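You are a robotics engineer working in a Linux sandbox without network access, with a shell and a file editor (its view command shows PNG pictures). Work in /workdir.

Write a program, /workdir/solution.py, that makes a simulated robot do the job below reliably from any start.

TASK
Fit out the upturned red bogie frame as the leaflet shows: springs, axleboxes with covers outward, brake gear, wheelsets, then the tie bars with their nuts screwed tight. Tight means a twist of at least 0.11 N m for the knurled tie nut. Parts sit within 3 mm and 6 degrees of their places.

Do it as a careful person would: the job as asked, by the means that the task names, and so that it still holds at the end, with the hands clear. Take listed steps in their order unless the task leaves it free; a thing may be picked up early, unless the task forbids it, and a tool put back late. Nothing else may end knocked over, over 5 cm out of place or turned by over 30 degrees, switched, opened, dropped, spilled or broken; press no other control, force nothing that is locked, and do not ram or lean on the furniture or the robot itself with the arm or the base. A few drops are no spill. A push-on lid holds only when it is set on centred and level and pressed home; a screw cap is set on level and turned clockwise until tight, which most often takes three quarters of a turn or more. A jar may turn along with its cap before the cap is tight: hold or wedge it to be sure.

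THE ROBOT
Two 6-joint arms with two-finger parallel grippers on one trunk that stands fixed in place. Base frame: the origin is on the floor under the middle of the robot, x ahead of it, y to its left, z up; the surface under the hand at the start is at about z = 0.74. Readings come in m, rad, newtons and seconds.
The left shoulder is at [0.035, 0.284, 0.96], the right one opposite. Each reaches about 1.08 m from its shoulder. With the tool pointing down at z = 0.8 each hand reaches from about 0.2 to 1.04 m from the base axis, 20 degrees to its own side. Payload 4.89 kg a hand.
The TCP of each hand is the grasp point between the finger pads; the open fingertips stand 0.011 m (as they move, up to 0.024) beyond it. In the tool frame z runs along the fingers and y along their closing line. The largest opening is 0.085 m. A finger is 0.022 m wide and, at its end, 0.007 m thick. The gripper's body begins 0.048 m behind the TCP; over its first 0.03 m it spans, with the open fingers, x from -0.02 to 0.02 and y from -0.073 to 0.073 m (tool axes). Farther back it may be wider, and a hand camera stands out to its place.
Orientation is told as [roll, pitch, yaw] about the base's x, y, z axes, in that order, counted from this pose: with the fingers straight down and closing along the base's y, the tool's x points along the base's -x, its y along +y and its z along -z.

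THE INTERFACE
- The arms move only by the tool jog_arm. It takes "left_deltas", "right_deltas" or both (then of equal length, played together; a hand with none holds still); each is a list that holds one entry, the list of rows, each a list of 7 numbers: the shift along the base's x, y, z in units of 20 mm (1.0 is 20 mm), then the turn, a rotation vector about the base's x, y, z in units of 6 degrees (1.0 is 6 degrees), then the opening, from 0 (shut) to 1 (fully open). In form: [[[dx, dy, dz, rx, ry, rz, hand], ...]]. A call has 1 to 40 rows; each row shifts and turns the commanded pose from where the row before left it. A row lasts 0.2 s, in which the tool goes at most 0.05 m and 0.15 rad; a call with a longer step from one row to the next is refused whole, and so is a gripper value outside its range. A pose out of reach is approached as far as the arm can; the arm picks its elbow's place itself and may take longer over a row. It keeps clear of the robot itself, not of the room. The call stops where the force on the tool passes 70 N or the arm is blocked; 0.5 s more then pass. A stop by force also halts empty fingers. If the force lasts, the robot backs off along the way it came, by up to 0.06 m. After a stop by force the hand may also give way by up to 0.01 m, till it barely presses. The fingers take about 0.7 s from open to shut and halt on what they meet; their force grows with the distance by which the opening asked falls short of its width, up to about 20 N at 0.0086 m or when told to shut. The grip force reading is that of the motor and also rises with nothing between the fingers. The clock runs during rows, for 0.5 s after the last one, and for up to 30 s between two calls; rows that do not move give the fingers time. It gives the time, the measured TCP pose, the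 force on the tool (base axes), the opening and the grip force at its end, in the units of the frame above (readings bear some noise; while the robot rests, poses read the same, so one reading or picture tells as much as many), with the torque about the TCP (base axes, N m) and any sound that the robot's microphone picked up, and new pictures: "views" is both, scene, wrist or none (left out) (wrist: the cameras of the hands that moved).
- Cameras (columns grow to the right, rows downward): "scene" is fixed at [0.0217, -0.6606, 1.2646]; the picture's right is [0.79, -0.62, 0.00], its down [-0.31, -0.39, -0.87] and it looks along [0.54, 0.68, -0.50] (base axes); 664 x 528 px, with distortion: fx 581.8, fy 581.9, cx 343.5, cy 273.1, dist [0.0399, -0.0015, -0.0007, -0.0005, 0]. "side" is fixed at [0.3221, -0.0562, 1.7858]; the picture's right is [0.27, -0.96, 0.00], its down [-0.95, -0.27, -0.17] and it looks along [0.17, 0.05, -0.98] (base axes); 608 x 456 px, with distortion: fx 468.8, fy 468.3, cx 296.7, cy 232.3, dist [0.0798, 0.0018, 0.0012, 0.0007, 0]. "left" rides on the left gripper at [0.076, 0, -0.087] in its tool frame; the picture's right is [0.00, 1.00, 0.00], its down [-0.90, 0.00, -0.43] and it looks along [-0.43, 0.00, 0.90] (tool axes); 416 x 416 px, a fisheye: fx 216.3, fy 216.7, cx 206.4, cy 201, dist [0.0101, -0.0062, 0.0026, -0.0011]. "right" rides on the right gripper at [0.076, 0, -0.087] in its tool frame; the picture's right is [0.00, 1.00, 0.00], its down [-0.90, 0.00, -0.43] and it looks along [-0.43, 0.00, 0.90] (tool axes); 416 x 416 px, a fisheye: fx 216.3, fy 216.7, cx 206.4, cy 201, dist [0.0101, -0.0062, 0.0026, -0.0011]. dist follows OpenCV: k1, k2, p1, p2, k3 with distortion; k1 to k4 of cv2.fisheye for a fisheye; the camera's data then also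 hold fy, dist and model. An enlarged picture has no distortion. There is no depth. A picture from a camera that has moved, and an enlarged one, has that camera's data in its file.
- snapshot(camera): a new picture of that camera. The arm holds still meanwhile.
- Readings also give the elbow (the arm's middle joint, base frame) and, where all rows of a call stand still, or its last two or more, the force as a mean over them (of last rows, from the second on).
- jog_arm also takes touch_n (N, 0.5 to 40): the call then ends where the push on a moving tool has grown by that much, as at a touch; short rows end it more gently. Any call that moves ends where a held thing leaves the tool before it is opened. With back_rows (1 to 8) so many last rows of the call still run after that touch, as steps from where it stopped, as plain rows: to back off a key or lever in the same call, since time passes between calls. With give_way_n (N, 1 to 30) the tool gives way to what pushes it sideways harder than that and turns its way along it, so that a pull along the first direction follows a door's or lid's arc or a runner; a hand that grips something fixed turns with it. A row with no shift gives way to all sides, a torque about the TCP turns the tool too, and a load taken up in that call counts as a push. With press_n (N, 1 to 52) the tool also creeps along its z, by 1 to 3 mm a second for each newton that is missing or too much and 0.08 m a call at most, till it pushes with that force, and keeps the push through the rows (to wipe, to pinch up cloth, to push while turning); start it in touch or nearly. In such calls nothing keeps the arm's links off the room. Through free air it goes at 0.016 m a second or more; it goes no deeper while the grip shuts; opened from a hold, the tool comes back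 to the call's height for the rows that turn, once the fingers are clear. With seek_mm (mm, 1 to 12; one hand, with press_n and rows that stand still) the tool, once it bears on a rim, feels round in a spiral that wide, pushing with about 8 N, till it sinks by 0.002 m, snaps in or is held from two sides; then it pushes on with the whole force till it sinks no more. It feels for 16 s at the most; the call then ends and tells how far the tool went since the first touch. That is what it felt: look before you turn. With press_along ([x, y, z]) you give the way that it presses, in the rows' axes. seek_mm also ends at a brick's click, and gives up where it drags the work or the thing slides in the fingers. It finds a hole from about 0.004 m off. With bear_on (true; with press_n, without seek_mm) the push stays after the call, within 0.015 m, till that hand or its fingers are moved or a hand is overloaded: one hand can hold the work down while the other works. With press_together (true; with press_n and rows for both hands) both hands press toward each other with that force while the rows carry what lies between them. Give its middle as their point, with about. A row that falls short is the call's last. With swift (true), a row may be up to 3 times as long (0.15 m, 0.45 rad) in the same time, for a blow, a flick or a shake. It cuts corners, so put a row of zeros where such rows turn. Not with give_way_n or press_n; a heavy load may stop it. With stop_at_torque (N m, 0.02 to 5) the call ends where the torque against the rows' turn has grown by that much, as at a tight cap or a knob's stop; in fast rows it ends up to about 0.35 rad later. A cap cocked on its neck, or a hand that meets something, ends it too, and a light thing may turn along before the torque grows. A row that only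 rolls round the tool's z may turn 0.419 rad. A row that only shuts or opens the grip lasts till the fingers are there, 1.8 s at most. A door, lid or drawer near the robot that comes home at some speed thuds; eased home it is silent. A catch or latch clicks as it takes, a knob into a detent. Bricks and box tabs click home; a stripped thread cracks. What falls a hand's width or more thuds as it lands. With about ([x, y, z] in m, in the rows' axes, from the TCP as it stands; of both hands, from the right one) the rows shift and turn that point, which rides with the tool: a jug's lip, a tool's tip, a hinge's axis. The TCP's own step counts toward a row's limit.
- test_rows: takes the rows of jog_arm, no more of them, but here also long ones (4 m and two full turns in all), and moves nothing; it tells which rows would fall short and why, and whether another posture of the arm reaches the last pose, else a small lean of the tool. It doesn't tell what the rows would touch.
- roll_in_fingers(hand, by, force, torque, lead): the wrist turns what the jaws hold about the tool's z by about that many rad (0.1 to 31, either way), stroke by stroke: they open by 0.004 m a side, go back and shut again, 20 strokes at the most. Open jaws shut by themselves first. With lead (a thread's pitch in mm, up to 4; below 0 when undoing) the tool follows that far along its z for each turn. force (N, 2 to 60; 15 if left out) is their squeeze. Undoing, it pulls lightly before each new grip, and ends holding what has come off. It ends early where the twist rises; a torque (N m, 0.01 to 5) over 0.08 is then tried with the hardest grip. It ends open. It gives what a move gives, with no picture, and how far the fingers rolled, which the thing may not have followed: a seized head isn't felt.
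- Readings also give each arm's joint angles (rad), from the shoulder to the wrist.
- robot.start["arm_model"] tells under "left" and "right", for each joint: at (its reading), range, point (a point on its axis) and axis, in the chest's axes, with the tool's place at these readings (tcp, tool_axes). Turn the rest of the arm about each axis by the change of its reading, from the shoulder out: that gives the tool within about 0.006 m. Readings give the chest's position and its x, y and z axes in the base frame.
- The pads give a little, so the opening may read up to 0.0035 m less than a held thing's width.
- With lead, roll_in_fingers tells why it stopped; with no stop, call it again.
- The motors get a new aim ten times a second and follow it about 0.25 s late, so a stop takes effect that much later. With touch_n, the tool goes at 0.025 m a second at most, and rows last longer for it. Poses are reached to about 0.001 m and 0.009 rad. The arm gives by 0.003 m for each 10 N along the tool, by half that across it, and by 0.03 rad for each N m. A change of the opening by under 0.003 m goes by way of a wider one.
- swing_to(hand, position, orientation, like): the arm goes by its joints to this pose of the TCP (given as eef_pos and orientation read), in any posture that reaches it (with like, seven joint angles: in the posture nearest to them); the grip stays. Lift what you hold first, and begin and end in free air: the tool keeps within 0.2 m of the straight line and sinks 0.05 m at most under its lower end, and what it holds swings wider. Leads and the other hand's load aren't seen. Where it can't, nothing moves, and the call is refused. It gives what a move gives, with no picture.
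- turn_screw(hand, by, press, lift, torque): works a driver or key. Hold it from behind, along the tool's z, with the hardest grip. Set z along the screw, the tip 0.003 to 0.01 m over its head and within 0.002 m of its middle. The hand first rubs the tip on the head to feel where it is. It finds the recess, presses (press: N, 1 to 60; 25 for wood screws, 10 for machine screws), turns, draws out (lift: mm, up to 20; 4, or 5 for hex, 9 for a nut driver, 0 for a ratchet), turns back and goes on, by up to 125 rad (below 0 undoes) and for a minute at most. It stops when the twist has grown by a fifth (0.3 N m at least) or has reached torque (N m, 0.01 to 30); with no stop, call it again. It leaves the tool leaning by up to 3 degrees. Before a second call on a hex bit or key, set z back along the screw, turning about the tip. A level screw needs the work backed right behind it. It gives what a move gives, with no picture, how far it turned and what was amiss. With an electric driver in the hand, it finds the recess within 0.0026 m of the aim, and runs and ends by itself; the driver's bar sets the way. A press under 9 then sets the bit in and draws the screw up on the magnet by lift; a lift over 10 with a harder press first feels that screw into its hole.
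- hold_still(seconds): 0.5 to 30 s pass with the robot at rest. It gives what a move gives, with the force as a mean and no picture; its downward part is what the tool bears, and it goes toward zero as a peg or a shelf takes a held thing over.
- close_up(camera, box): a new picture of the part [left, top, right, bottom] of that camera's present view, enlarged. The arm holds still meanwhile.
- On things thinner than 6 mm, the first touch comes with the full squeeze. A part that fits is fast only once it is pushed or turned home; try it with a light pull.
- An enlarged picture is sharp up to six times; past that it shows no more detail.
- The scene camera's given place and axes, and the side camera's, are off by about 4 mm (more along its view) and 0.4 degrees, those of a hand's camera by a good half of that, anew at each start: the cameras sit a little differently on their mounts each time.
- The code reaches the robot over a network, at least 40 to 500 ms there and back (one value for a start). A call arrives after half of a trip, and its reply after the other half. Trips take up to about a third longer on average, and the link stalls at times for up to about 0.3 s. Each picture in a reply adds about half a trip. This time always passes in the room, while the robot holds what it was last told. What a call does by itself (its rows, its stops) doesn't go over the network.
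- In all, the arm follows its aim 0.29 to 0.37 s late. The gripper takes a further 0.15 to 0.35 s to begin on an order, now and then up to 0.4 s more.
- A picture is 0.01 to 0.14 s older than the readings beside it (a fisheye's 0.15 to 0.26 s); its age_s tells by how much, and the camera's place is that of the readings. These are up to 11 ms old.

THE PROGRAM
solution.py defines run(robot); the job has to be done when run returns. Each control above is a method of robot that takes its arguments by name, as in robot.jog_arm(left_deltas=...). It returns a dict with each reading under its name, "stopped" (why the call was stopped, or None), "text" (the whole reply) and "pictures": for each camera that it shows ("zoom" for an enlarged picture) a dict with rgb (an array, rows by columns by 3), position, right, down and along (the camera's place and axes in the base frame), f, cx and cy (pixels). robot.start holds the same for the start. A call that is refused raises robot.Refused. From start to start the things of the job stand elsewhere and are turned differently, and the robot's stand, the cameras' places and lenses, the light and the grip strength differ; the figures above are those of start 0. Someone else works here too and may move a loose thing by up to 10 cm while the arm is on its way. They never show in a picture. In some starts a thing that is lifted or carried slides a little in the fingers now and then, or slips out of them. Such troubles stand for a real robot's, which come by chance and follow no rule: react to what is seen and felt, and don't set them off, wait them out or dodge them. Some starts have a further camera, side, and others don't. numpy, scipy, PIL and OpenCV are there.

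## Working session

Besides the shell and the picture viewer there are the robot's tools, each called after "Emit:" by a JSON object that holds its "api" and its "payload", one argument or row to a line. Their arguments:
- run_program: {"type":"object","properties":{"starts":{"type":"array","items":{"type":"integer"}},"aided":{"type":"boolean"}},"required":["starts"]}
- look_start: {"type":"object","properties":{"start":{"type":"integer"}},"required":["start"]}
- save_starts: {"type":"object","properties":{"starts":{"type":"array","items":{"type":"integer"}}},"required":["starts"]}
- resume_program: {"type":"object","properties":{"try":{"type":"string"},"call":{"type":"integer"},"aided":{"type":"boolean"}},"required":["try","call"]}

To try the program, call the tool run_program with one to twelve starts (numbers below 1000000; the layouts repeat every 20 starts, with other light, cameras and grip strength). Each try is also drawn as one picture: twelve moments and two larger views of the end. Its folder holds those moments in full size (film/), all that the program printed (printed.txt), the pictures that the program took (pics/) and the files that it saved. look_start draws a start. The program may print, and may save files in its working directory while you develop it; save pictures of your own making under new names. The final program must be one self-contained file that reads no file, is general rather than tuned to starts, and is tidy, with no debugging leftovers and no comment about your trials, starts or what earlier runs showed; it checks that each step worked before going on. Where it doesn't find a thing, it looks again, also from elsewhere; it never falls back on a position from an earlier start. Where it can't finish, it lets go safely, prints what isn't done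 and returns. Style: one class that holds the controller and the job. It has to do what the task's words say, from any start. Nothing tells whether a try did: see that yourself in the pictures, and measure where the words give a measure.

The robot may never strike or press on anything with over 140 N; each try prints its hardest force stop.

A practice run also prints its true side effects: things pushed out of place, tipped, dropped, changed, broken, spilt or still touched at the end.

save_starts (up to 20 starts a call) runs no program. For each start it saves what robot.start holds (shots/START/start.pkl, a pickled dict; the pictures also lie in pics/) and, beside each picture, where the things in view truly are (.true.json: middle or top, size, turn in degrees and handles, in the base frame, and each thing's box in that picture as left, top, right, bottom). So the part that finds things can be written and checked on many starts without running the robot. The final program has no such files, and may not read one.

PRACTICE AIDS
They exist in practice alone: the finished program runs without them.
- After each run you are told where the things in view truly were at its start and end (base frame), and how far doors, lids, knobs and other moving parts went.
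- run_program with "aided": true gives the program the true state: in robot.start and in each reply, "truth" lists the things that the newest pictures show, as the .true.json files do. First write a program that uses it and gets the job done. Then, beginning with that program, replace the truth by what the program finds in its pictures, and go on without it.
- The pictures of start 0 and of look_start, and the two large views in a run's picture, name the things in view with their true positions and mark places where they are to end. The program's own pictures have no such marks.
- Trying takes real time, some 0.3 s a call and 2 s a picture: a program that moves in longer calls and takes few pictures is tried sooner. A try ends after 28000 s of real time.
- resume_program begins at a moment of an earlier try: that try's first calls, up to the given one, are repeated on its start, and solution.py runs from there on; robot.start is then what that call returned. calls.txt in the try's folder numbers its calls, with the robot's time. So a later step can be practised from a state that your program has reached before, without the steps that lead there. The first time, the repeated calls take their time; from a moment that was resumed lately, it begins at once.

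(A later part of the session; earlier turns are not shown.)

```bash
cd /workdir && cat src/d_*.py src/e_*.py
```

```text
def spins(count, span=2 * np.pi):
    return [pose(turn=span * k / count * Z) for k in range(count)]


def overturn(body):
    return pose(2 * body.middle, np.pi * X)


def stances(body, turns, yaws):
    """The poses in which the solid lies on the plane z = 0 after each of the turns, at each of the yaws."""
    rests = [pose(turn=turn) @ pose(-body.middle) for turn in turns]
    return [yaw @ nudged(rest, -apply(rest, body.corners)[:, 2].min() * Z) for rest in rests for yaw in yaws]


def seats(x, y, z, heading=lambda i, j: 0):
    """The mirrored places of a kind of part in the frame; `heading` counts quarter turns."""
    return [pose(mm(x * i, y * j, z), heading(i, j) * QUARTER * Z) for i, j in SIGNS if (x or i > 0) and (y or j > 0)]


def pinch(point, axis, width, depth, shifts=(0,)):
    """A way to hold a part: the tips go `depth` past the point, which may lie `shifts` off the pads' middle."""
    return Record(point=mm(*point), axis=axis, width=width * MM, depth=depth * MM, shifts=mm(*shifts))


def kind_of_part(name, body, colour, symmetry, step, tumbles, holds, places, gates, reversible=False, proud=0):
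    """A kind of part.

    symmetry: in how many turns about z it looks the same; reversible: whether it does so upside down.
    step: the grain of the search for it; tumbles: the quarter turns that lay it on its other sides.
    gates: the heights over its place where it enters something; proud: how far over it the part first rests.
    """
    span = np.pi if symmetry == 2 else 2 * np.pi
    headings = spins(min(90, round(0.4 * span * body.radius / (step * MM))), span)
    flips = [pose(), overturn(body)][:1 + reversible]
    tumbles = [QUARTER * turn for turn in tumbles]
    return Record(name=name, body=body, colour=colour, round=symmetry > 2, step=step * MM, tumbles=tumbles,
                  twins=np.array([spin @ flip for flip in flips for spin in spins(symmetry)]),
                  upright=stances(body, [0 * X], spins(4) if symmetry > 2 else headings),
                  fallen=stances(body, tumbles, spins(24) if symmetry > 2 else headings),
                  holds=holds, seats=places, gates=mm(*gates), proud=proud * MM)


BRASS, BRONZE, BLUE, STEEL = (0.45, 9), (0.3, 9), (-9, -0.12), (-0.15, 0.3)
SPRING = kind_of_part("spring", SPRING_BODY, BRASS, 24, 0.7, [X],
                      [pinch((0, 0, 9), Y, 13.7, 4, (0, 3, -3, 6, -6))], seats(55, 64, 26), (44, 17), True)
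AXLEBOX = kind_of_part("axlebox", AXLEBOX_BODY, BRONZE, 1, 1.2, [X, -X, Y, 2 * X],
                       [pinch((0, 1.5, 10), Y, 23, 4), pinch((0, 0, 9), X, 32, 4)],
                       seats(55, 64, 44, lambda i, j: 1 - j), (25,))
BEAM = kind_of_part("brake beam", BEAM_BODY, BLUE, 1, 1.5, [X, -X, 2 * X],
                    [pinch((0, 0, 6), Y, 12, 4, (0, 14, -14)), pinch((0, 0, 19), X, 5.2, 4, (0, 6, -6))],
                    seats(15, 0, 48, lambda i, j: -i), (19,))
LINK = kind_of_part("brake link", LINK_BODY, BRASS, 2, 1, [X],
                    [pinch((0, 0, 5.5), Y, 12.8, 3.3, (0, 6, -6)), pinch((0, 0, 5.5), X, 43.7, 3.3, (0, 6, -6))],
                    seats(0, 0, 60), (17,), True)
WHEELSET = kind_of_part("wheelset", WHEELSET_BODY, STEEL, 2, 2, [],
                        [pinch((0, 0, 0), Y, 13.7, 10)], seats(55, 0, 59, lambda i, j: 1), (16,))
BAR = kind_of_part("tie bar", BAR_BODY, STEEL, 2, 2, [X],
                   [pinch((0, 0, 11), Y, 11.9, 3.5, (0, 12, -12)), pinch((0, 0, 11), X, 60, 3, (0, 6, -6))],
                   seats(0, 64, 66.2), (21,))
NUT = kind_of_part("nut", NUT_BODY, BRASS, 24, 0.7, [X],
                   [pinch((0, 0, 6), Y, 15.3, 4, (0, 3, -3, 6, -6))], seats(110, 64, 72), (15,), True, 6)
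KINDS = [SPRING, AXLEBOX, BEAM, LINK, WHEELSET, BAR, NUT]
BRASS_KINDS = [AXLEBOX, SPRING, LINK, NUT]

LEVEL_SLACK = np.r_[mm(10, 10, 0.3), 0.001, 0.001, 0.3]
TILTED_SLACK = np.r_[mm(5, 5, 3), 0.15, 0.15, 0.3]
SEATED_SLACK = np.r_[mm(2, 2, 2), 0.03, 0.03, 0.1]
STANDING_SLACK = np.r_[mm(3, 3, 0.05), 1e-5, 1e-5, 0.002]
SHORT_HELD_SLACK = np.r_[mm(0.1, 1, 3), 0.002, 0.004, 0.004]
LONG_HELD_SLACK = np.r_[mm(2, 1, 3), 0.002, 0.006, 0.004]


def twins_of(part):
    """The turns that leave the part as good as it is; one that is known to fit `one_way` only isn't turned over."""
    return np.array([twin for twin in part.kind.twins if twin[2, 2] > 0 or not part.one_way])


def is_brass(kind):
    return kind.colour[0] > 0


# ---------------------------------------------------------------------------------------------------- the job

SURFACE = 0.74
TRAVEL_HEIGHT = SURFACE + 0.165
WRIST_OFFSET = 0.134
HOVER_HEIGHT = 0.1
STAND_OFF = 0.035
DROP = 8 * MM
RELEASE_PLAY = 8 * MM
TRIAL_OFFSETS = mm(0 * X, 0.5 * X, 0 * X, *0.7 * AROUND[1:], 0 * X, *1.2 * AROUND)
MOST_LEAN = 1.0
TOUCH = 5
NUT_TORQUE = 0.15


def tool_pose(values):
    """The tool's pose from its position, its lean (a level rotation vector) and its yaw."""
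    return pose(values[:3], [*values[3:5], 0]) @ pose(turn=values[5] * Z) @ pose(turn=FINGERS_DOWN)


def middle_yaw(arm, position):
    """The yaw at which the last joint stands in the middle of its range."""
    x, y = position[:2] - arm.shoulder[:2]
    return np.arctan2(y, x) + arm.side * np.arcsin(min(1, WRIST_OFFSET / np.hypot(x, y)))


def tool_values(arm, T):
    lean = swing(-Z, T[:3, 2])
    level = pose(turn=-lean)[:3, :3] @ T[:3, :3] @ FINGERS_DOWN
    middle = middle_yaw(arm, T[:3, 3])
    return np.r_[T[:3, 3], lean[:2], middle + (np.arctan2(level[1, 0], level[0, 0]) - middle + np.pi) % (2 * np.pi) - np.pi]


def viewpoint(target, away, yaw=0.0, pitch=0.0, slant=CAMERA_SLANT):
    """The tool's pose whose camera sees the target from so far away, `slant` off the fingers' direction."""
    turn = pose(turn=yaw * Z) @ pose(turn=pitch * Y) @ pose(turn=FINGERS_DOWN)
    return nudged(turn, target - apply(turn, MOUNT[:3, 3] + away * np.array([-np.sin(slant), 0, np.cos(slant)])))


def in_reach(arm, T):
    """Whether the arm is long enough for this pose of the tool, with its wrist above the work."""
    wrist = apply(T, -0.242 * Z)
    aside = pose(turn=middle_yaw(arm, wrist) * Z)[:3, 1]
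    forearm_end = wrist - 0.1 * unit(np.cross(T[:3, 2], aside)) + WRIST_OFFSET * arm.side * aside
    return np.linalg.norm(forearm_end - arm.shoulder) < 0.795 and forearm_end[2] > SURFACE + 0.15


def leaned(arm, T, pivot):
    """The tool's pose, leaned about the pivot as far as it takes to reach it."""
    axis = unit(np.cross(pivot - arm.shoulder, Z))
    leans = (pose(pivot, angle * axis) @ pose(-pivot) @ T for angle in np.arange(0, 1, 0.04))
    return next((lean for lean in leans if in_reach(arm, lean)), T)


def raised(arm, T):
    T = nudged(T, max(0, TRAVEL_HEIGHT - T[2, 3]) * Z)
    return leaned(arm, T, T[:3, 3])


def drawn_back(T, share=1.0):
    return T @ pose(-share * STAND_OFF * Z)


def path_through(arm, goals, stride, twist):
    """Poses from the arm's aim through the goals, no farther apart than `stride` and `twist`."""
    path = [arm.aim]
    for goal in goals:
        a, b = tool_values(arm, path[-1]), tool_values(arm, goal)
        shift, lean, yaw = (np.linalg.norm(v) for v in np.split(b - a, [3, 5]))
        path += [tool_pose(v) for v in np.linspace(a, b, 2 + int(max(shift / stride, (lean + yaw) / twist)))[1:]]
    return path


def rows_along(arm, path):
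    return {arm.name + "_deltas": [[np.r_[shift / 0.02, np.degrees(turn) / 6, arm.opening / FULL_GAP].tolist()
                                    for shift, turn in map(change, path, path[1:])]]}


def grips(part, holds, yaw):
    """Ways to pinch the part, the plainest and nearest to the yaw first; `held` is its pose in the shut hand."""
    facing, options = tool_pose([0, 0, 0, 0, 0, yaw])[:3, 1], []
    up = part.pose[:3, 2] if tilt_of(part.pose) < 0.7 else Z
    for rank, hold in enumerate(holds):
        for spin in spins(24 if part.kind.round else 2):
            closing = (part.pose @ spin)[:3, :3] @ hold.axis
            down, slope = unit(closing * (closing @ up) - up), np.arcsin(np.clip(closing[2], -1, 1))
            square = pose(apply(part.pose, hold.point), np.c_[np.cross(closing, down), closing, down])
            options += [(0.5 * rank + abs(slope) - 0.05 * facing @ closing + 3 * abs(roll) + 2 * abs(lean)
                         + 40 * abs(shift) + 150 * lift + cramp, hold, square, roll, lean, shift, lift, play, margin)
                        for roll in ((0,) if part.kind.round else (0, 0.2, -0.2, 0.4, -0.4)) if abs(slope) < 0.8
                        for lean in (0, 0.15, -0.15, 0.3, -0.3, 0.6, -0.6, 0.95, -0.95)
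                        for shift in hold.shifts for lift in mm(0, 2, 4)
                        for play, margin, cramp in ((16, 7, 0), (14, 2.5, 0.25), (8, 2, 0.6))]
    for _, hold, square, roll, lean, shift, lift, play, margin in sorted(options, key=lambda option: option[0]):
        offset = pose(turn=lean * Y) @ pose([shift, 0, hold.depth - lift - tip_reach(hold.width)])
        yield Record(tool=square @ pose(turn=roll * X) @ offset, held=inverse(square @ offset) @ part.pose,
                     width=hold.width, gap=hold.width + play * MM, margin=margin * MM)


def require(condition, complaint):
    if not condition:
        raise RuntimeError(complaint)


class BogieFitter:
    """Drives both arms through the job. A step that didn't work raises RuntimeError and is tried anew."""

    def __init__(self, robot):
        self.robot = robot
        self.arms = [Record(name=name, side=side, shoulder=np.array([0.06, 0.42 * side, 0.96]), opening=FULL_GAP,
                            camera=Record(fix=pose()), parked=False, load=None, grip=None)
                     for name, side in (("right", -1), ("left", 1))]
        self.read(robot.start)
        for arm in self.arms:
            arm.aim, arm.samples = arm.tool, 1
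        self.frame = self.board = self.wanted = None
        self.fixtures, self.loose, self.fitted, self.failed_grips = [], [], [], []

    # ------------------------------------------------------------------------------------------------ moving

    def read(self, reply):
        for arm in self.arms:
            turn = Rotation.from_euler("xyz", reply[arm.name + "_orientation"]).as_matrix() @ FINGERS_DOWN
            arm.tool, arm.gap = pose(reply[arm.name + "_eef_pos"], turn), reply[arm.name + "_finger_gap"]
        return reply

    def move(self, arm, *goals, gap=None, stride=0.04, rest=0, **options):
        """Takes the tool through the goals and tells whether it got there.

        The tool hunts round the commanded pose, which can't be read; `arm.aim` is a running estimate of it.
        """
        arm.opening = arm.opening if gap is None else min(gap, FULL_GAP)
        path = path_through(arm, goals, stride, 0.145)
        path += [path[-1]] * rest
        for first in range(0, len(path) - 1, 40):
            leg = path[first:first + 41]
            stopped = self.read(self.robot.jog_arm(**rows_along(arm, leg), **options))["stopped"]
            shift, turn = change(leg[-1], arm.tool)
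            way = unit(change(leg[0], leg[-1])[0])
            short = way * (shift @ way) * bool(stopped)
            astray = np.linalg.norm(shift - short) > 5 * MM or np.linalg.norm(turn) > 0.03
            arm.samples = 1 if astray else min(arm.samples + 1, 7)
            arm.aim = nudged(leg[-1], short + (shift - short) / arm.samples, turn / arm.samples)
            if stopped or astray:
                return False
        return True

    def can_pass(self, arm, *goals):
        """Asks the robot whether the arm gets through these poses without meeting the robot itself."""
        return "fall short" not in self.robot.test_rows(**rows_along(arm, path_through(arm, goals, 0.3, 0.8)))["text"]

    def park(self, arm):
        if not arm.parked:
            self.move(arm, raised(arm, arm.aim), tool_pose([0.48, 0.52 * arm.side, SURFACE + 0.33, 0, 0, 0]))
            arm.parked = True

    def travel(self, arm, goal, gap=None):
        """Parks the other arm and goes to the goal over the top of the work."""
        self.park(self.arms[arm.side < 0])
        arm.parked = False
        self.move(arm, raised(arm, arm.aim), raised(arm, goal), goal, gap=gap, rest=2)

    def settle(self, arm, goal, within=0.6 * MM):
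        """Waits a while for the tool to stand right on the goal."""
        for _ in range(7):
            error = change(arm.tool, goal)[0]
            require(np.linalg.norm(error) < 7 * MM, "the hand didn't get to its place")
            if np.linalg.norm(error * [1, 1, 0.3]) < within:
                return
            self.move(arm, goal)

    def arm_for(self, point):
        return min(self.arms, key=lambda arm: np.linalg.norm(point - arm.shoulder) + 0.04 * arm.parked)

    # ------------------------------------------------------------------------------------------------ looking

    def look(self, arm, target, half):
        """An enlarged picture of what lies within `half` of the target, from where the hand is."""
        lens = self.robot.start["pictures"][arm.name]
        *across, depth = apply(inverse(arm.tool @ MOUNT), target)
        corners = (across + np.array([[-half], [half]])) / max(depth, 0.02)
        corners = unit(corners) * np.arctan(np.linalg.norm(corners, axis=1, keepdims=True))
        box = np.clip([lens["cx"], lens["cy"]] + lens["f"] * corners, 0, lens["rgb"].shape[1::-1])
        reply = self.robot.close_up(camera=arm.name, box=box.round().astype(int).ravel().tolist())
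        in_front = [Record(body=fingers(round(arm.gap / MM)), pose=arm.tool)]
        if arm.load:
            in_front.append(Record(body=arm.load.body, pose=arm.tool @ arm.grip.held))
        return make_view(reply["pictures"]["zoom"], arm.camera, in_front)

    def look_from(self, arm, target, half, *stand):
        self.travel(arm, leaned(arm, viewpoint(target, *stand), target), gap=0 if arm.load else FULL_GAP)
        return self.look(arm, target, half)

    def look_round(self, arm, thing):
        """Two pictures of the thing, from the sides where the least stands in the way."""
        middle, radius, points = middle_of(thing), thing.body.radius, apply(thing.pose, thing.body.points)
        stands = [(0.24 + 0.8 * radius, yaw, 0, 0.55 - 1.3 * radius)
                  for yaw in middle_yaw(arm, middle) + np.arange(-2.4, 2.5, 0.8)]
        turns = abs(np.array(stands)[:, 1] - tool_values(arm, arm.aim)[5])
        eyes = [apply(leaned(arm, viewpoint(middle, *stand), middle), MOUNT[:3, 3]) for stand in stands]
        worth = [unscreened(points, eye, self.things(but=thing)).mean() for eye in eyes] - 0.03 * turns
        first = np.argmax(worth[:-2] + worth[2:])
        return [self.look_from(arm, middle, radius + 0.03, *stands[k]) for k in sorted([first, first + 2], key=turns.item)]
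```

```bash
cd /workdir && cat src/f_*.py src/g_*.py
```

```text
    # ------------------------------------------------------------------------------------------------ the bench

    def things(self, but=None):
        return [thing for thing in (self.frame, *self.fixtures, *self.fitted, *self.loose) if thing is not but]

    def forget(self, part):
        """Strikes the part off the loose ones, with any unconfirmed sighting at its place."""
        self.loose = [other for other in self.loose if other is not part
                      and (other.sure or np.linalg.norm(middle_of(other) - middle_of(part)) > 0.022)]

    def find_level(self, body, around, yaws, views, span, step):
        """The best match of a large solid that stands level near a point."""
        seeds = sweep(body, pose(around), [pose(turn=yaw * Z) for yaw in yaws], views, [], span, step)
        screens = [] if body is FRAME else [self.frame]
        return max((refine(body, T, views, screens, 2 * step, np.r_[mm(50, 50, 0.01), 1e-5, 1e-5, 0.3])
                    for _, T in seeds[:3]), key=lambda match: match.gain)

    def frame_guesses(self, arm):
        """Poses that the frame may have: the last one measured, then those that pictures from above suggest."""
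        level, heading = SURFACE + BOARD_SIZE[2], QUARTER
        if self.frame:
            yield self.frame.pose
            level, heading = self.frame.pose[2, 3], change(pose(), self.frame.pose)[1][2]
        for x, y in (0.56, 0), (0.5, 0.15), (0.5, -0.15), (0.7, 0.1), (0.7, -0.1):
            view = self.look_from(arm, np.array([x, y, level + 0.03]), 0.27, 0.5, 0, 0, 0.3)
            match = self.find_level(FRAME, (x, y, level), heading + np.arange(-QUARTER, QUARTER, 0.06), [view], 0.2, 4 * MM)
            if match.quality > 0.25:
                yield match.pose

    def find_frame(self, arms):
        """Measures the frame from several sides; the first time, that also trues the cameras' mounts."""
        cameras = [] if self.frame else [arm.camera for arm in arms]
        slack = np.r_[mm(20, 20, 3 if cameras else 0.02), 1e-4, 1e-4, 0.1]
        for T in self.frame_guesses(arms[0]):
            views = [self.look_from(arm, T[:3, 3] + [0, aside, 0.05], 0.42 * away, away, yaw, pitch)
                     for arm in arms for away, yaw, pitch, aside in
                     [(0.27, 1.5, 0.44, -0.04), (0.25, 1.5, -0.15, 0.05), (0.24, 0, -0.2, 0.06 * arm.side),
                      (0.25, -1.5, -0.15, -0.05), (0.38, -1.5, 0.44, 0)]]
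            for camera in cameras:
                camera.fix = pose()
            for spread in mm(8, 2):
                fitted = [Record(body=part.body, pose=T @ part.seat) for part in self.fitted]
                match = refine(FRAME, T, views, fitted, spread, slack, cameras=cameras)
                T = match.pose
            if match.quality > 0.4:
                self.frame = match
                for part in self.fitted:
                    part.pose = T @ part.seat
                return
        raise RuntimeError("the frame wasn't found")

    def frame_stands(self, views, seat, within, screens=()):
        """Whether close pictures show the frame with this seat still where it was measured."""
        match = refine(FRAME, self.frame.pose, views, [*self.fitted, *screens], 2 * MM, STANDING_SLACK)
        return match.quality > 0.35 and np.linalg.norm(change(self.frame.pose @ seat, match.pose @ seat)[0]) < within

    def find_leaflet(self):
        """The leaflet stands close behind the board, and the hand has to keep off it."""
        foot = self.frame.pose[:3, 3] + [0.3, 0, -BOARD_SIZE[2]]
        for arm in self.arms[::-1]:
            view = self.look_from(arm, foot + [0.03, 0, 0.11], 0.3, 0.5, 0, -0.3, 0.3)
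            match = self.find_level(LEAFLET, foot, np.arange(-0.6, 0.6, 0.03), [view], 0.2, 6 * MM)
            if match.quality > 0.4:
                return self.fixtures.append(match)

    def look_over(self, point, yaw):
        arm = self.arm_for(point)
        return self.look_from(arm, point, 0.15, 0.42, -arm.side * yaw, np.clip(1.5 * (0.6 - point[0]), 0, 0.35))

    def survey(self, lap):
        """Looks over the whole bench, in each lap from another side and farther out."""
        middle = self.frame.pose[:3, 3]
        strips = np.linspace(0.4 + 0.04 * lap, -0.4 - 0.04 * lap, 5)
        views = [self.look_over(middle + [x, y, 0], 0.9 * lap)
                 for k, y in enumerate(strips) for x in (-0.07, 0.17 + 0.03 * lap)[::(-1) ** k]]
        if not self.board:
            match = self.find_level(BOARD, middle + [0.04, 0, -BOARD_SIZE[2]], np.arange(-0.3, 0.3, 0.015), views, 0.12, 4 * MM)
            self.board = match if match.quality > 0.4 else None
        if self.board:
            self.scan(views, thorough=lap > 0)

    # ------------------------------------------------------------------------------------------------ finding parts

    def grounds(self, point, body, span):
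        """The planes that a part near the point may rest on, with their slack: level, or over the board's edge."""
        x, y, _ = apply(inverse(self.frame.pose), point)
        found = [(self.frame.pose @ pose([x, y, 14 * MM]), LEVEL_SLACK)] * int(abs(x) < 0.135 and abs(y) < 0.085)
        local = apply(inverse(self.board.pose), point) * [1, 1, 0]
        beyond = abs(local[:2]) - BOARD_SIZE[:2]
        levels = [BOARD_SIZE[2]] * int(beyond.max() < span) + [0] * int(beyond.max() > -span)
        found += [(self.board.pose @ pose(local + level * Z), LEVEL_SLACK) for level in levels]
        for axis in np.nonzero((beyond > -span) & (beyond < body.radius + span))[0]:
            out = np.eye(3)[axis] * np.sign(local[axis])
            edge = local - beyond[axis] * out + BOARD_SIZE[2] * Z
            found += [(self.board.pose @ pose(edge, slope * np.cross(Z, out)) @ pose(beyond[axis] * out), TILTED_SLACK)
                      for slope in ((0.08, 0.22, 0.38) if body.radius > 0.03 else (0.27, 0.5))]
        return found

    def is_borne(self, match, tilted):
        """Whether the board and the table would bear the part in this pose."""
        on_board = inverse(self.board.pose) @ match.pose
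        lowest = apply(on_board, match.body.corners)[:, 2].min()
        over_board = (abs(apply(on_board, match.body.middle)[:2]) < BOARD_SIZE[:2] + 2 * MM).all()
        gap = clearance(match.body, match.pose, [self.board, self.frame], 3 * MM)
        return min(gap, lowest) > -2.5 * MM and (lowest < 3 * MM and gap < 2 * MM if tilted else lowest < 3 * MM or over_board)

    def match_part(self, kind, T, views, slack):
        """A part matched to the pictures; its `credit` is its gain, less the `doubt` that it could rest so."""
        match, tilted = refine(kind.body, T, views, self.things(), kind.step, slack), slack is TILTED_SLACK
        doubt = 0.06 * tilted + 0.2 * (not self.is_borne(match, tilted))
        if not kind.colour[0] < tint_of(match, views) < kind.colour[1]:
            match.quality, match.gain = 0, -1
        return Record(**vars(match), doubt=doubt, credit=match.gain - doubt * abs(match.gain), kind=kind, slack=slack,
                      sure=False, one_way=False, troubles=0)

    def identify(self, point, kinds, views, span, fallen, hints=()):
        """The part that best explains the pictures, with its middle near the point or about as a hint has it.

        Without a span, the point may lie anywhere on the part.
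        """
        matches = [self.match_part(hint.kind, hint.pose, views, TILTED_SLACK) for hint in hints]
        for kind in kinds:
            poses = kind.upright + kind.fallen * (fallen or kind.round)
            seeds = [(score, T, slack) for ground, slack in self.grounds(point, kind.body, span or 0.015)
                     for score, T in sweep(kind.body, ground, poses, views, self.things(), span, kind.step)[:4 if span else 2]]
            matches += [self.match_part(kind, T, views, slack)
                        for _, T, slack in sorted(seeds, key=lambda seed: -seed[0])[:8 if span else 4]]
        best = max(matches, key=lambda match: match.credit)
        if span:
            matches.append(self.match_part(best.kind, best.pose, views, TILTED_SLACK))
            matches += [self.match_part(best.kind, best.pose @ other, views, best.slack)
                        for other in (pose(turn=np.pi * Z), *map(pose, 1.5 * best.kind.step * AROUND))]
        return max(matches, key=lambda match: match.credit)

    def count(self, kind):
        return sum(part.kind is kind for part in self.loose + self.fitted)

    def scan(self, views, thorough):
        """Notes the parts that these pictures show and that aren't known yet."""
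        border = 0.12 if thorough else 0.07
        spots = []
        for view in views:
            tint = np.pad(view.tint, 7, mode="edge")
            for column, row in corners_in(view):
                point = point_at(view, np.array([column, row]), SURFACE + 0.018)
                x, y, _ = apply(inverse(self.board.pose), point)
                if -BOARD_SIZE[0] - 0.035 < x < BOARD_SIZE[0] + 0.2 and abs(y) < BOARD_SIZE[1] + border:
                    spots.append((view, row, column, point, tint[row:row + 15, column:column + 15]))
        for kinds in [WHEELSET], [BEAM], BRASS_KINDS, [BAR]:
            if not is_brass(kinds[0]) and self.count(kinds[0]) >= len(kinds[0].seats):
                continue
            colour, apart, tried = kinds[0].colour, min(kind.body.radius for kind in kinds) / 2, []
            for view, row, column, point, tint in spots:
                if (np.mean((tint > colour[0]) & (tint < colour[1])) < 0.3
                        or any(np.linalg.norm(point - other) < apart for other in tried)
                        or covered(view, view.in_front + self.things(), 5)[row, column]):
                    continue
                tried.append(point)
                near = [other for other in views if in_picture(other, project(other, point + apart * AROUND)).any()]
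                match = self.identify(point, kinds, near, None, thorough)
                if match.quality > 0.25:
                    self.loose.append(match)
        for part in sorted(self.loose, key=lambda part: (part.sure, part.quality - part.doubt)):
            if not is_brass(part.kind) and self.count(part.kind) > len(part.kind.seats):
                self.loose = [other for other in self.loose if other is not part]

    def inspect(self, guess):
        """Measures a loose part anew from close by, and gives it if it is there."""
        point = middle_of(guess)
        views = self.look_round(self.arm_for(point), guess)
        self.forget(guess)
        kinds = BRASS_KINDS if is_brass(guess.kind) else [guess.kind]
        part = self.identify(point, kinds, views, 0.012, False, [guess])
        if part.quality < 0.58:
            part = self.identify(point, kinds, views, 0.022, True, [guess])
        if part.quality < 0.38:
            return None
        part.sure, part.troubles, part.one_way = True, guess.troubles, guess.one_way and part.kind is guess.kind
        if part.one_way and part.pose[:3, 2] @ guess.pose[:3, 2] < 0:
            part.pose = part.pose @ overturn(part.body)
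        self.loose.append(part)
        return part

    def find(self, kind):
        """A loose part of this kind, freshly measured."""
        def priority(part):
            way = min(np.linalg.norm(middle_of(part) - arm.tool[:3, 3]) for arm in self.arms)
            return (0, not part.one_way, part.troubles, way) if part.kind is kind else (1, part.quality)

        for lap in 1, 2, 3:
            while suspects := [part for part in self.loose
                               if part.kind is kind or is_brass(kind) and is_brass(part.kind) and not part.sure]:
                part = self.inspect(min(suspects, key=priority))
                if part and part.kind is kind:
                    return part
            require(lap < 3, f"no {kind.name} was found")
            self.survey(lap)

    # ------------------------------------------------------------------------------------------------ planning

    def obstacles(self, part):
        """What the hand keeps off while it handles the part; other people's things may lie beside the board."""
        beside = Record(body=BESIDE_BOARD, pose=self.board.pose)
        part_is_clear = distance(BESIDE_BOARD, apply(inverse(self.board.pose), [middle_of(part)]))[0] > 0.015
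        return self.things(but=part) + [beside] * int(part_is_clear)

    def room_at(self, arm, T, gaps, things, enough):
        """How far the hand stays from the things with the tool at T; negative where it can't be there."""
        if not in_reach(arm, T) or abs(tool_values(arm, T)[5] - middle_yaw(arm, T[:3, 3])) > 2.75:
            return -1
        sunk_board = Record(body=BOARD, pose=nudged(self.board.pose, (MM - enough) * Z))
        for body in *(fingers(round(gap / MM)) for gap in gaps), HOUSING:
            if enough < 0 or apply(T, body.corners)[:, 2].min() < self.board.pose[2, 3] + MM:
                return -1
            enough = clearance(body, T, [sunk_board, *things], enough)
        return enough

    def can_grip(self, arm, part, grip, things):
        """Whether the open fingers get round the part with this grip, and none like it has failed."""
        return (not any(np.linalg.norm(shift) < 0.015 and np.linalg.norm(turn) < 0.25
                        for shift, turn in (change(T, grip.tool) for T in self.failed_grips[-3:]))
                and clearance(fingers(round(grip.gap / MM)), grip.tool, [part], MM) > 0
                and self.room_at(arm, grip.tool, (grip.gap, grip.width), things, grip.margin) >= grip.margin)

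    def best_target(self, arm, grip, targets, most_lean, things):
        """Of these poses for the gripped part, the one with most room for the hand and the least lean and turn, if any."""
        best, yaw = (-np.inf, None), tool_values(arm, grip.tool)[5]
        for target, T in zip(targets, targets @ inverse(grip.held)):
            if (lean := np.pi - tilt_of(T)) < most_lean:
                cost = 20 * lean + abs(tool_values(arm, T)[5] - yaw)
                if 4 - cost > best[0]:
                    room = self.room_at(arm, T, (grip.width, grip.width + RELEASE_PLAY), things, 4 * MM) / MM
                    if room > 1 and room - cost > best[0]:
                        best = room - cost, target
        return best[1]

    def plan(self, part, holds, targets, most_lean):
        """The plainest grip that takes the part to one of the target poses, with its `arm` and `target`, if any."""
        things, middle = self.obstacles(part), middle_of(part)
        nearest = self.arm_for(middle)
        for arm in [nearest, self.arms[nearest.side < 0]][:1 + int(abs(middle[1]) < 0.2)] if len(targets) else ():
            possible = (grip for grip in grips(part, holds, middle_yaw(arm, middle))
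                        if -(targets[:, 2, :3] @ grip.held[2, :3]).min() > np.cos(most_lean)
                        and self.can_grip(arm, part, grip, things))
            for grip in itertools.islice(possible, 25):
                grip.arm, grip.target = arm, self.best_target(arm, grip, targets, most_lean, things)
                if grip.target is None:
                    continue
                start, end = grip.tool, grip.target @ inverse(grip.held)
                self.park(self.arms[arm.side < 0])
                if self.can_pass(arm, raised(arm, drawn_back(start)), drawn_back(start), start, raised(arm, start),
                                 raised(arm, end), end, drawn_back(end), raised(arm, drawn_back(end))):
                    return grip
        return None

    def resting_places(self, part, turns, headings):
        """Poses of the part just above the nearest clear stretches of the board."""
        things, on_board = self.things(but=part), apply(inverse(self.board.pose), middle_of(part))
        spots = itertools.product(np.arange(-0.12, 0.13, 0.03), np.arange(-0.36, 0.37, 0.03), (0.07, 0.04, 0.012))
        poses, places = stances(part.body, turns, headings), []
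        for x, y, room in sorted(spots, key=lambda spot: np.linalg.norm(spot[:2] - on_board[:2] * [0.3, 0.9]) - 4 * spot[2]):
            for T in pose([x, y, BOARD_SIZE[2] + DROP]) @ poses if len(places) < 3 * len(poses) else ():
                if ((abs(apply(T, part.body.corners)[:, :2]) < BOARD_SIZE[:2] - 0.01).all()
                        and clearance(part.body, self.board.pose @ T, things, room) >= room):
                    places.append(self.board.pose @ T)
        return np.array([place @ twin for place in places for twin in twins_of(part)])

    def plan_relocation(self, part, seat):
        """A grip that takes the part to a clear spot: upright, else lying so that it can be stood up next, else anyhow."""
        def toward(turns, headings):
            return self.plan(part, part.kind.holds, self.resting_places(part, turns, headings), MOST_LEAN)

        like_seat = pose(turn=(self.frame.pose @ seat)[:3, :3]) @ pose(turn=-Z) @ spins(5, 2.5)
        if grip := toward([0 * X], like_seat) or not part.kind.round and toward([0 * X], spins(12)):
            return grip
        sides = [turn for turn in part.kind.tumbles if np.linalg.norm(turn) < 2]
        for heading in spins(6) if sides else ():
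            if grip := toward(sides, [heading]):
                present, part.pose = part.pose, nudged(grip.target, -DROP * Z)
                can_go_on = toward([0 * X], spins(12))
                part.pose = present
                if can_go_on:
                    return grip
        return toward([*sides, np.pi * X], spins(12))
```

```bash
cd /workdir && cat src/h_*.py; cat dev.py; cat tmp/r1.txt | tail -20
```

```text
    # ------------------------------------------------------------------------------------------------ handling

    def holds(self, arm):
        return bool(arm.load) and abs(arm.gap - arm.grip.width) < 3 * MM

    def pick(self, part, grip):
        arm, in_part = grip.arm, inverse(part.pose) @ grip.tool
        self.failed_grips.append(grip.tool)
        self.travel(arm, drawn_back(grip.tool), gap=grip.gap)
        view = self.look(arm, middle_of(part), part.body.radius + 0.02)
        match = refine(part.body, part.pose, [view], self.things(but=part), 1.5 * MM, np.r_[mm(1, 1, 0.1), 1e-3, 1e-3, 0.02])
        require(match.quality > 0.35, f"the {part.kind.name} is no longer where it was")
        goal = grip.tool = match.pose @ in_part
        if self.move(arm, drawn_back(goal, 0.7), touch_n=TOUCH):
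            self.settle(arm, drawn_back(goal, 0.7))
            self.move(arm, goal, stride=4 * MM, rest=1, touch_n=TOUCH)
        require(np.linalg.norm(change(arm.tool, goal)[0]) < 3 * MM, f"the fingers met something by the {part.kind.name}")
        self.move(arm, gap=0, rest=2)
        require(abs(arm.gap - grip.width) < 2.2 * MM, f"the fingers didn't shut squarely on the {part.kind.name}")
        grip.held = grip.taken = pose(apply(inverse(arm.tool), goal[:3, 3]) * [1, 0, 1]) @ grip.held
        arm.load, arm.grip, self.failed_grips = part, grip, []
        self.forget(part)

    def release(self, arm, gap):
        """Takes the push off, opens the fingers a little and draws them straight back."""
        self.move(arm, nudged(arm.aim, max(0, arm.tool[2, 3] - arm.aim[2, 3]) * Z))
        self.move(arm, gap=gap, rest=2)
        arm.load = None
        back = drawn_back(arm.aim, 0.6)
        self.move(arm, back, raised(arm, back), stride=0.02)

    def set_down(self, arm, target):
        part, goal = arm.load, target @ inverse(arm.grip.held)
        self.travel(arm, nudged(goal, 0.015 * Z))
        require(self.holds(arm), f"the {part.kind.name} slipped out")
        self.settle(arm, nudged(goal, 0.015 * Z))
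        self.move(arm, nudged(goal, -(DROP + 4 * MM) * Z), stride=2 * MM, touch_n=3)
        self.release(arm, arm.grip.gap)
        part.pose, part.sure = nudged(target, -DROP * Z), False
        self.loose.append(part)

    def relocate(self, part, seat):
        """Takes a part that can't be fitted as it lies to a clear spot, or else the neighbour that is in the way."""
        grip = self.plan_relocation(part, seat)
        if not grip:
            neighbour = min((other for other in self.loose if other is not part), default=None,
                            key=lambda other: clearance(part.body, part.pose, [other], 0.1))
            require(neighbour and clearance(part.body, part.pose, [neighbour], 0.1) < 0.06,
                    f"the {part.kind.name} can't be gripped where it lies")
            if not (part := self.inspect(neighbour)):
                return
            require(grip := self.plan_relocation(part, seat), f"the {part.kind.name} can't be cleared away")
        self.pick(part, grip)
        self.set_down(grip.arm, grip.target)

    def look_at_load(self, arm):
        """Measures how the part sits in the fingers now, and gives the pictures."""
        part, grip = arm.load, arm.grip
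        require(self.holds(arm), f"the {part.kind.name} slipped out")
        middle, *ends = apply(arm.tool @ grip.taken, part.body.middle + np.outer([0, 0.9, -0.9], part.body.radius * X))
        if part.body.radius > 0.04:
            aims, slack = [middle, max(ends, key=arm.tool[:3, 0].dot)], LONG_HELD_SLACK
        else:
            aims, slack = [middle], SHORT_HELD_SLACK
        views = [self.look(arm, aim, 0.055) for aim in aims]
        match = max((refine(part.body, arm.tool @ nudged(grip.taken, slide * Z), views, [], MM, slack, arm.tool[:3, :3])
                     for slide in mm(0, -3, 3, 6, 9)),
                    key=lambda match: match.gain * (1 - 15 * abs((inverse(arm.tool) @ match.pose - grip.taken)[2, 3])))
        require(match.quality > 0.3, f"the {part.kind.name} has shifted in the fingers")
        grip.held = inverse(arm.tool) @ match.pose
        return views

    def insert(self, arm, seat):
        """Lowers the held part into its seat; where it catches on the way, lifts it, measures and tries beside.

        A nut has so little play that it is first aimed at its stud as the picture of the nut shows that.
        """
        kind, sighted = arm.load.kind, 0 * X
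        hover = HOVER_HEIGHT - apply(seat, kind.body.corners)[:, 2].min()
        well_in = kind.proud + min(6 * MM, 0.3 * (kind.gates[-1] - kind.proud))

        def tool_at(height):
            return nudged(self.frame.pose @ seat, sighted + height * Z) @ inverse(arm.grip.held) @ pose(aside)

        for attempt, aside in enumerate(TRIAL_OFFSETS):
            self.travel(arm, tool_at(hover))
            views = self.look_at_load(arm)
            if attempt == 2 or not self.frame_stands(views, seat, 2.5 * MM):
                self.find_frame([arm])
                self.travel(arm, tool_at(hover))
                views = self.look_at_load(arm)
            if kind is NUT:
                foot = self.frame.pose @ pose(seat[:3, 3] * [1, 1, 0])
                sighted = change(foot, refine(STUD, foot, views, [], MM, STANDING_SLACK).pose)[0] * (attempt < 6)
            for gate, stride in zip(kind.gates, mm(5, 2)):
                if not self.move(arm, tool_at(gate), stride=stride, rest=1, touch_n=TOUCH):
                    break
                self.settle(arm, tool_at(gate), 0.4 * MM)
            else:
                self.move(arm, tool_at(kind.proud - 4 * MM), stride=2 * MM, touch_n=TOUCH)
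            require(self.holds(arm), f"the {kind.name} slipped out")
            if arm.tool[2, 3] < tool_at(well_in)[2, 3]:
                arm.load.pose = self.frame.pose @ seat
                return self.release(arm, arm.grip.width + RELEASE_PLAY)
            self.move(arm, tool_at(hover), stride=0.01)
        raise RuntimeError(f"the {kind.name} doesn't go into its place")

    def part_in(self, kind, seat):
        """The part in this seat with its `height` over it, if it sits rightly; one that doesn't counts as loose."""
        place = Record(body=kind.body, pose=self.frame.pose @ seat)
        arm = min(self.arms, key=lambda arm: arm.parked)
        views = self.look_round(arm, place)
        if not self.frame_stands(views, seat, MM, [place]):
            self.find_frame([arm])
            place.pose = self.frame.pose @ seat
            views = self.look_round(arm, place)
        self.loose = [part for part in self.loose if np.linalg.norm(middle_of(part) - middle_of(place)) > 0.02]
        part = max((self.match_part(kind, self.frame.pose @ seat @ pose(height * Z) @ spin, views, SEATED_SLACK)
                    for height in np.arange(0, kind.gates[-1], 3 * MM) for spin in spins(4 if kind.body.wire else 1)),
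                   key=lambda match: match.gain)
        *aside, part.height = apply(inverse(self.frame.pose @ seat), middle_of(part)) - kind.body.middle
        if part.quality < 0.35:
            return None
        if np.hypot(*aside) < 2.5 * MM and part.height < kind.proud + 2.5 * MM and tilt_of(part.pose) < 0.1:
            part.seat = seat
            return part
        self.loose.append(part)
        return None

    def tighten(self, nut):
        """Takes the nut anew, square on its stud, and runs it down till the twist rises.

        A nut that is down and still spins hasn't taken the thread; it comes off again, to go on the other way up.
        """
        arm, seat = min(self.arms, key=lambda arm: arm.parked), nut.seat
        foot = (self.frame.pose @ seat)[:3, 3]
        goal = tool_pose([*foot + (nut.height + 2.5 * MM + tip_reach(15 * MM)) * Z, 0, 0, middle_yaw(arm, foot)])
        self.travel(arm, drawn_back(goal, 0.6), gap=0.03)
        self.settle(arm, drawn_back(goal, 0.6))
        self.move(arm, goal, stride=4 * MM, rest=1, touch_n=TOUCH)
        self.settle(arm, goal)
        for _ in range(1 + round(abs(nut.height) / (1.5 * MM))):
            stopped = self.read(self.robot.roll_in_fingers(hand=arm.name, by=31, lead=1, torque=NUT_TORQUE))["stopped"]
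            arm.aim, arm.samples = arm.tool, 1
            if stopped:
                break
        self.release(arm, 0.03)
        was_down, nut = nut.height < 1.5 * MM, self.part_in(NUT, seat)
        require(nut and nut.height < 1.5 * MM, "the nut isn't down on the tie bar")
        if was_down and not stopped:
            nut.pose, nut.one_way, self.wanted = nut.pose @ overturn(nut.body), True, nut
            self.relocate(nut, seat)
        require("twist" in (stopped or ""), "the nut didn't come tight")

    # ------------------------------------------------------------------------------------------------ the steps

    def bring(self, kind, seat):
        """Puts a loose part of this kind into the seat."""
        for _ in range(6):
            part = self.wanted = self.find(kind)
            if grip := self.plan(part, kind.holds[:1], self.frame.pose @ seat @ twins_of(part), 0.35):
                self.pick(part, grip)
                return self.insert(grip.arm, inverse(self.frame.pose) @ grip.target)
            self.relocate(part, seat)
        raise RuntimeError(f"the {kind.name} can't be brought into a grip for fitting")

    def free_hands(self):
        """Sets down what a hand still holds, and lifts the open hands off the work."""
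        for arm in self.arms:
            if arm.load and arm.gap > 3 * MM:
                arm.grip.width, arm.grip.tool, arm.load.pose = arm.gap, arm.tool, arm.tool @ arm.grip.held
                for turns in filter(None, ([0 * X], arm.load.kind.tumbles)):
                    places = self.resting_places(arm.load, turns, spins(12))
                    if (target := self.best_target(arm, arm.grip, places, MOST_LEAN, self.things())) is not None:
                        self.set_down(arm, target)
                        break
            if not arm.parked and (not arm.load or arm.gap < 3 * MM):
                self.release(arm, max(arm.opening, arm.gap + RELEASE_PLAY * (arm.opening == 0)))

    def recover(self):
        """After a trouble: frees the hands and looks again round the part that gave it and over the frame."""
        lost = [arm.tool[:3, 3] for arm in self.arms if arm.load and arm.gap < 3 * MM]
        self.free_hands()
        if part := self.wanted:
            self.wanted = None
            part.troubles += 1
            if any(part is other for other in self.loose) and self.inspect(part):
                return
            for x, y, _ in *lost, middle_of(part):
                self.scan([self.look_over(np.array([x, y, SURFACE]), yaw) for yaw in (0, 1.5)], thorough=True)

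    def fit(self, kind, seat):
        """Fills one seat, and sees that it is done."""
        for attempt in range(10):
            try:
                if attempt:
                    self.recover()
                if not (part := attempt and self.part_in(kind, seat)):
                    self.bring(kind, seat)
                    require(part := self.part_in(kind, seat), f"the {kind.name} isn't seen in its place")
                if kind is NUT:
                    self.tighten(part)
                return self.fitted.append(part)
            except (RuntimeError, self.robot.Refused) as trouble:
                print(f"Trying again: {trouble}.")
        raise RuntimeError(f"a {kind.name} couldn't be fitted")

    def run(self):
        try:
            self.find_frame(self.arms)
            self.find_leaflet()
            for lap in range(3):
                if not self.board:
                    self.survey(lap)
            require(self.board, "the board wasn't found")
            self.fixtures += [Record(body=CHOCKS, pose=part.pose) for part in self.loose if part.kind is WHEELSET]
            for kind in KINDS:
                for seat in kind.seats:
                    self.fit(kind, seat)
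        except (RuntimeError, self.robot.Refused) as trouble:
            left = {kind.name: len(kind.seats) - sum(part.kind is kind for part in self.fitted) for kind in KINDS}
            print(f"Stopped: {trouble}. Not fitted:", ", ".join(f"{n} x {name}" for name, n in left.items() if n))
            with contextlib.suppress(RuntimeError, self.robot.Refused):
                self.free_hands()
        for arm in self.arms:
            self.park(arm)


def run(robot):
    BogieFitter(robot).run()
from dv import *
import dv,traceback
LIMIT=[99]
class Dev(BogieFitter):
    def __init__(s,robot):
        s.out=open('log.txt','w',buffering=1); s.n=0; s.t=0; s.calls=0; s.truth=robot.start.get('truth'); s.tag=''; super().__init__(robot)
        dv.print=s.trouble; s.troubles=0
    def trouble(s,*a):
        s.log('!!',*a); print('%.0f'%s.t,*a); s.troubles+=1
        if s.troubles>=LIMIT[0]: raise SystemExit
    def log(s,*a): print('%6.1f'%s.t,*a,file=s.out)
    def read(s,r):
        s.last=r; s.t=r['time_s']; s.truth=r.get('truth') or s.truth
        if sys._getframe(1).f_code.co_name=='tighten': s.log('ROLL',[(np.array(r[h+'_eef_pos'])*1e3).round(1) for h in('left','right') if r[h+'_eef_pos'][2]<.9],r['stopped'],[l for l in r['text'].split('\n') if not l.startswith(('left_','right_','time','chest'))])
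        return super().read(r)
    def move(s,arm,*goals,**kw):
        if os.path.exists('/workdir/STOP'): raise SystemExit
        ok=super().move(arm,*goals,**kw); f=sys._getframe(1); nm=f.f_code.co_name
        if nm in('travel','settle'): nm=f.f_back.f_code.co_name+'>'+nm[0]
        e=change(goals[-1] if goals else arm.aim,arm.tool); st=s.last['stopped']
        s.log('  mv',arm.name[0],nm,ok,(arm.tool[:3,3]*1e3).round(1),tool_values(arm,arm.tool)[3:].round(2),'e',(e[0]*1e3).round(1),'%.3f'%np.linalg.norm(e[1]),'gap %.1f'%(arm.gap*1e3),s.last[arm.name+'_contact_force'],'' if ok else 'TOUCH' if st and 'as much as was asked' in st else 'STOP '+str([l for l in s.last['text'].split('\n') if not l.startswith(('left_','right_','time','chest'))]))
        return ok
    def state(s): return dict(frame=s.frame and s.frame.pose,board=s.board and s.board.pose,fixtures=[(f.body is LEAFLET,f.pose) for f in s.fixtures],loose=[(p.kind.name,p.pose) for p in s.loose],fitted=[(p.kind.name,p.seat) for p in s.fitted],fix=[a.camera.fix for a in s.arms],load=[a.load and (a.load.kind.name,a.grip.held) for a in s.arms])
    def look(s,arm,target,half):
        v=super().look(arm,target,half); f=sys._getframe(1)
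        while f.f_code.co_name in('look_from','look_round','look_over','<listcomp>','<genexpr>'): f=f.f_back
        s.n+=1; v.name='v%03d_%s%s'%(s.n,f.f_code.co_name,s.tag); A=v.given
        pickle.dump(dict(rgb=v.rgb,f=v.f,cx=v.centre[0],cy=v.centre[1],position=A[:3,3],right=A[:3,0],down=A[:3,1],along=A[:3,2],fix=arm.camera.fix,target=target,state=s.state(),
             read={k:x for k,x in s.last.items() if k.startswith(('left_','right_'))}),open(v.name+'.pkl','wb'))
        s.log('  pic',v.name,v.rgb.shape[:2]); return v
    def show(s,p): return '%s q%.2f %s tilt %.0f'%(p.kind.name,p.quality,(middle_of(p)*1e3).round(1),np.degrees(tilt_of(p.pose)))
    def find_level(s,body,*a):
        m=super().find_level(body,*a); s.log('LEVEL',fmt(m.pose),'q%.2f'%m.quality); return m
    def find_frame(s,*a):
        super().find_frame(*a); s.log('FRAME',fmt(s.frame.pose),'q%.2f'%s.frame.quality,[fmt(a.camera.fix) for a in s.arms]); s.frame0=s.frame.pose
    def spy(s,fn,*a):
        got=[]; old=dv.refine
        def r(*x,**k): got.append(old(*x,**k)); return got[-1]
        dv.refine=r
        try: return fn(*a),got
        finally: dv.refine=old; s.got=got
    def frame_stands(s,views,seat,*a):
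        ok,got=s.spy(super().frame_stands,views,seat,*a); m=got[0]; d=change(s.frame.pose@seat,m.pose@seat)
        s.log(' stands',ok,'q%.2f'%m.quality,(d[0][:2]*1e3).round(1),'%.2f'%np.degrees(d[1][2])); return ok
    def look_at_load(s,arm):
        h=arm.grip.held; s.got=[]
        try: return s.spy(super().look_at_load,arm)[0]
        finally:
          if s.got:
            m=max(s.got,key=lambda m:m.gain); d=change(arm.grip.taken,arm.grip.held if arm.grip.held is not h else inverse(arm.tool)@m.pose); s.log(' held',arm.load.kind.name,'q%.2f'%m.quality,(d[0]*1e3).round(1),np.degrees(d[1]).round(1))
    def holds(s,arm):
        f=sys._getframe(1)
        if f.f_code.co_name=='insert':
            L=f.f_locals; s.log(' DEPTH',L['kind'].name,L['attempt'],'%.1f'%(1e3*(arm.tool[2,3]-L['tool_at'](L['kind'].proud)[2,3])),(L['sighted'][:2]*1e3).round(1) if L['kind'] is NUT else '')
        return super().holds(arm)
    def scan(s,*a,**k):
        n=len(s.loose); t=time.process_time(); super().scan(*a,**k); s.log('SCAN',[sum(p.kind is k for p in s.loose) for k in KINDS],'cpu %.0f'%(time.process_time()-t),[s.show(p) for p in s.loose[n:]] if n else '')
    def identify(s,*a):
        m=super().identify(*a)
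        if a[3]: s.log(' ident',s.show(m))
        return m
    def plan(s,part,*a):
        t=time.process_time(); g=super().plan(part,*a)
        s.log(' plan',part.kind.name,g and (g.arm.name,tool_values(g.arm,g.tool)[3:].round(2),tool_values(g.arm,g.target@inverse(g.held))[3:].round(2),(apply(g.held,part.body.middle)*1e3).round(1),'gap %.0f margin %.1f'%(g.gap*1e3,g.margin*1e3)),'cpu %.1f'%(time.process_time()-t)); return g
    def can_pass(s,*a):
        ok=super().can_pass(*a)
        if not ok: s.log('  cannot pass')
        return ok
    def pick(s,part,grip):
        try: s.spy(super().pick,part,grip)
        finally:
            if s.got: m=s.got[0]; d=change(part.pose,m.pose); s.log(' pregrasp',part.kind.name,'q%.2f'%m.quality,(d[0]*1e3).round(1),np.degrees(d[1]).round(1))
    def part_in(s,kind,seat):
        p,got=s.spy(super().part_in,kind,seat); m=p or max([m for m in got if m.body is kind.body],key=lambda m:m.gain); d=inverse(s.frame.pose@seat)@m.pose
        s.log('SEAT',kind.name,bool(p),'q%.2f'%m.quality,((apply(d,kind.body.middle)-kind.body.middle)*1e3).round(1),'tilt %.1f'%np.degrees(tilt_of(d)),'cpu %.0f'%time.process_time()); return p
    def restore(s,S):
        K={k.name:k for k in KINDS}; s.frame=Record(body=FRAME,pose=S['frame']); s.frame0=S['frame']; s.board=Record(body=BOARD,pose=S['board']); s.fixtures=[Record(body=LEAFLET if l else CHOCKS,pose=T) for l,T in S['fixtures']]
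        s.loose=[Record(kind=K[n],body=K[n].body,pose=T,quality=.5,sure=False,troubles=0,one_way=False,doubt=0) for n,T in S['loose']]; s.fitted=[Record(kind=K[n],body=K[n].body,seat=T,pose=S['frame']@T) for n,T in S['fitted']]
        s.failed_grips=[]
        for a,f in zip(s.arms,S['fix']): a.camera.fix=f
def run(robot):
    m=Dev(robot)
    try: m.run(); m.log('END',len(m.fitted)); print('fitted',len(m.fitted))
    except SystemExit: m.log('ABORT')
    except Exception: m.log(traceback.format_exc()); raise
42 scan [4, 4, 2, 1, 2, 2, 4] minq 37 48 49 60 50 52 67 | insp ring 72 ebox 69 beam 61 link 78 lset 57  bar 57 nut 72 0 | seat ring 68 ebox 67 beam 63 link 76 lset 50  bar 53 nut 76 | stands 0.46
43 scan [4, 5, 2, 1, 2, 2, 3] minq 50 34 47 69 48 64 72 | insp ring 76 ebox 70 beam 59 link 83 none 0 lset 61  bar 60 nut 77 7 | seat ring 68 ebox 73 beam 61 none 19 link 73 lset 57  bar 55 nut 75 | stands 0.45
49 scan [4, 4, 2, 1, 2, 2, 5] minq 42 59 47 73 58 59 25 | insp ring 70 0 | seat ring 74 none 14 | stands 0.56
50 scan [4, 3, 2, 1, 2, 2, 6] minq 42 59 44 68 51 64 58 | insp ring 76 ebox 69 none 0 beam 56 2 | seat ring 73 ebox 70 none 24 beam 68 | stands 0.67
```

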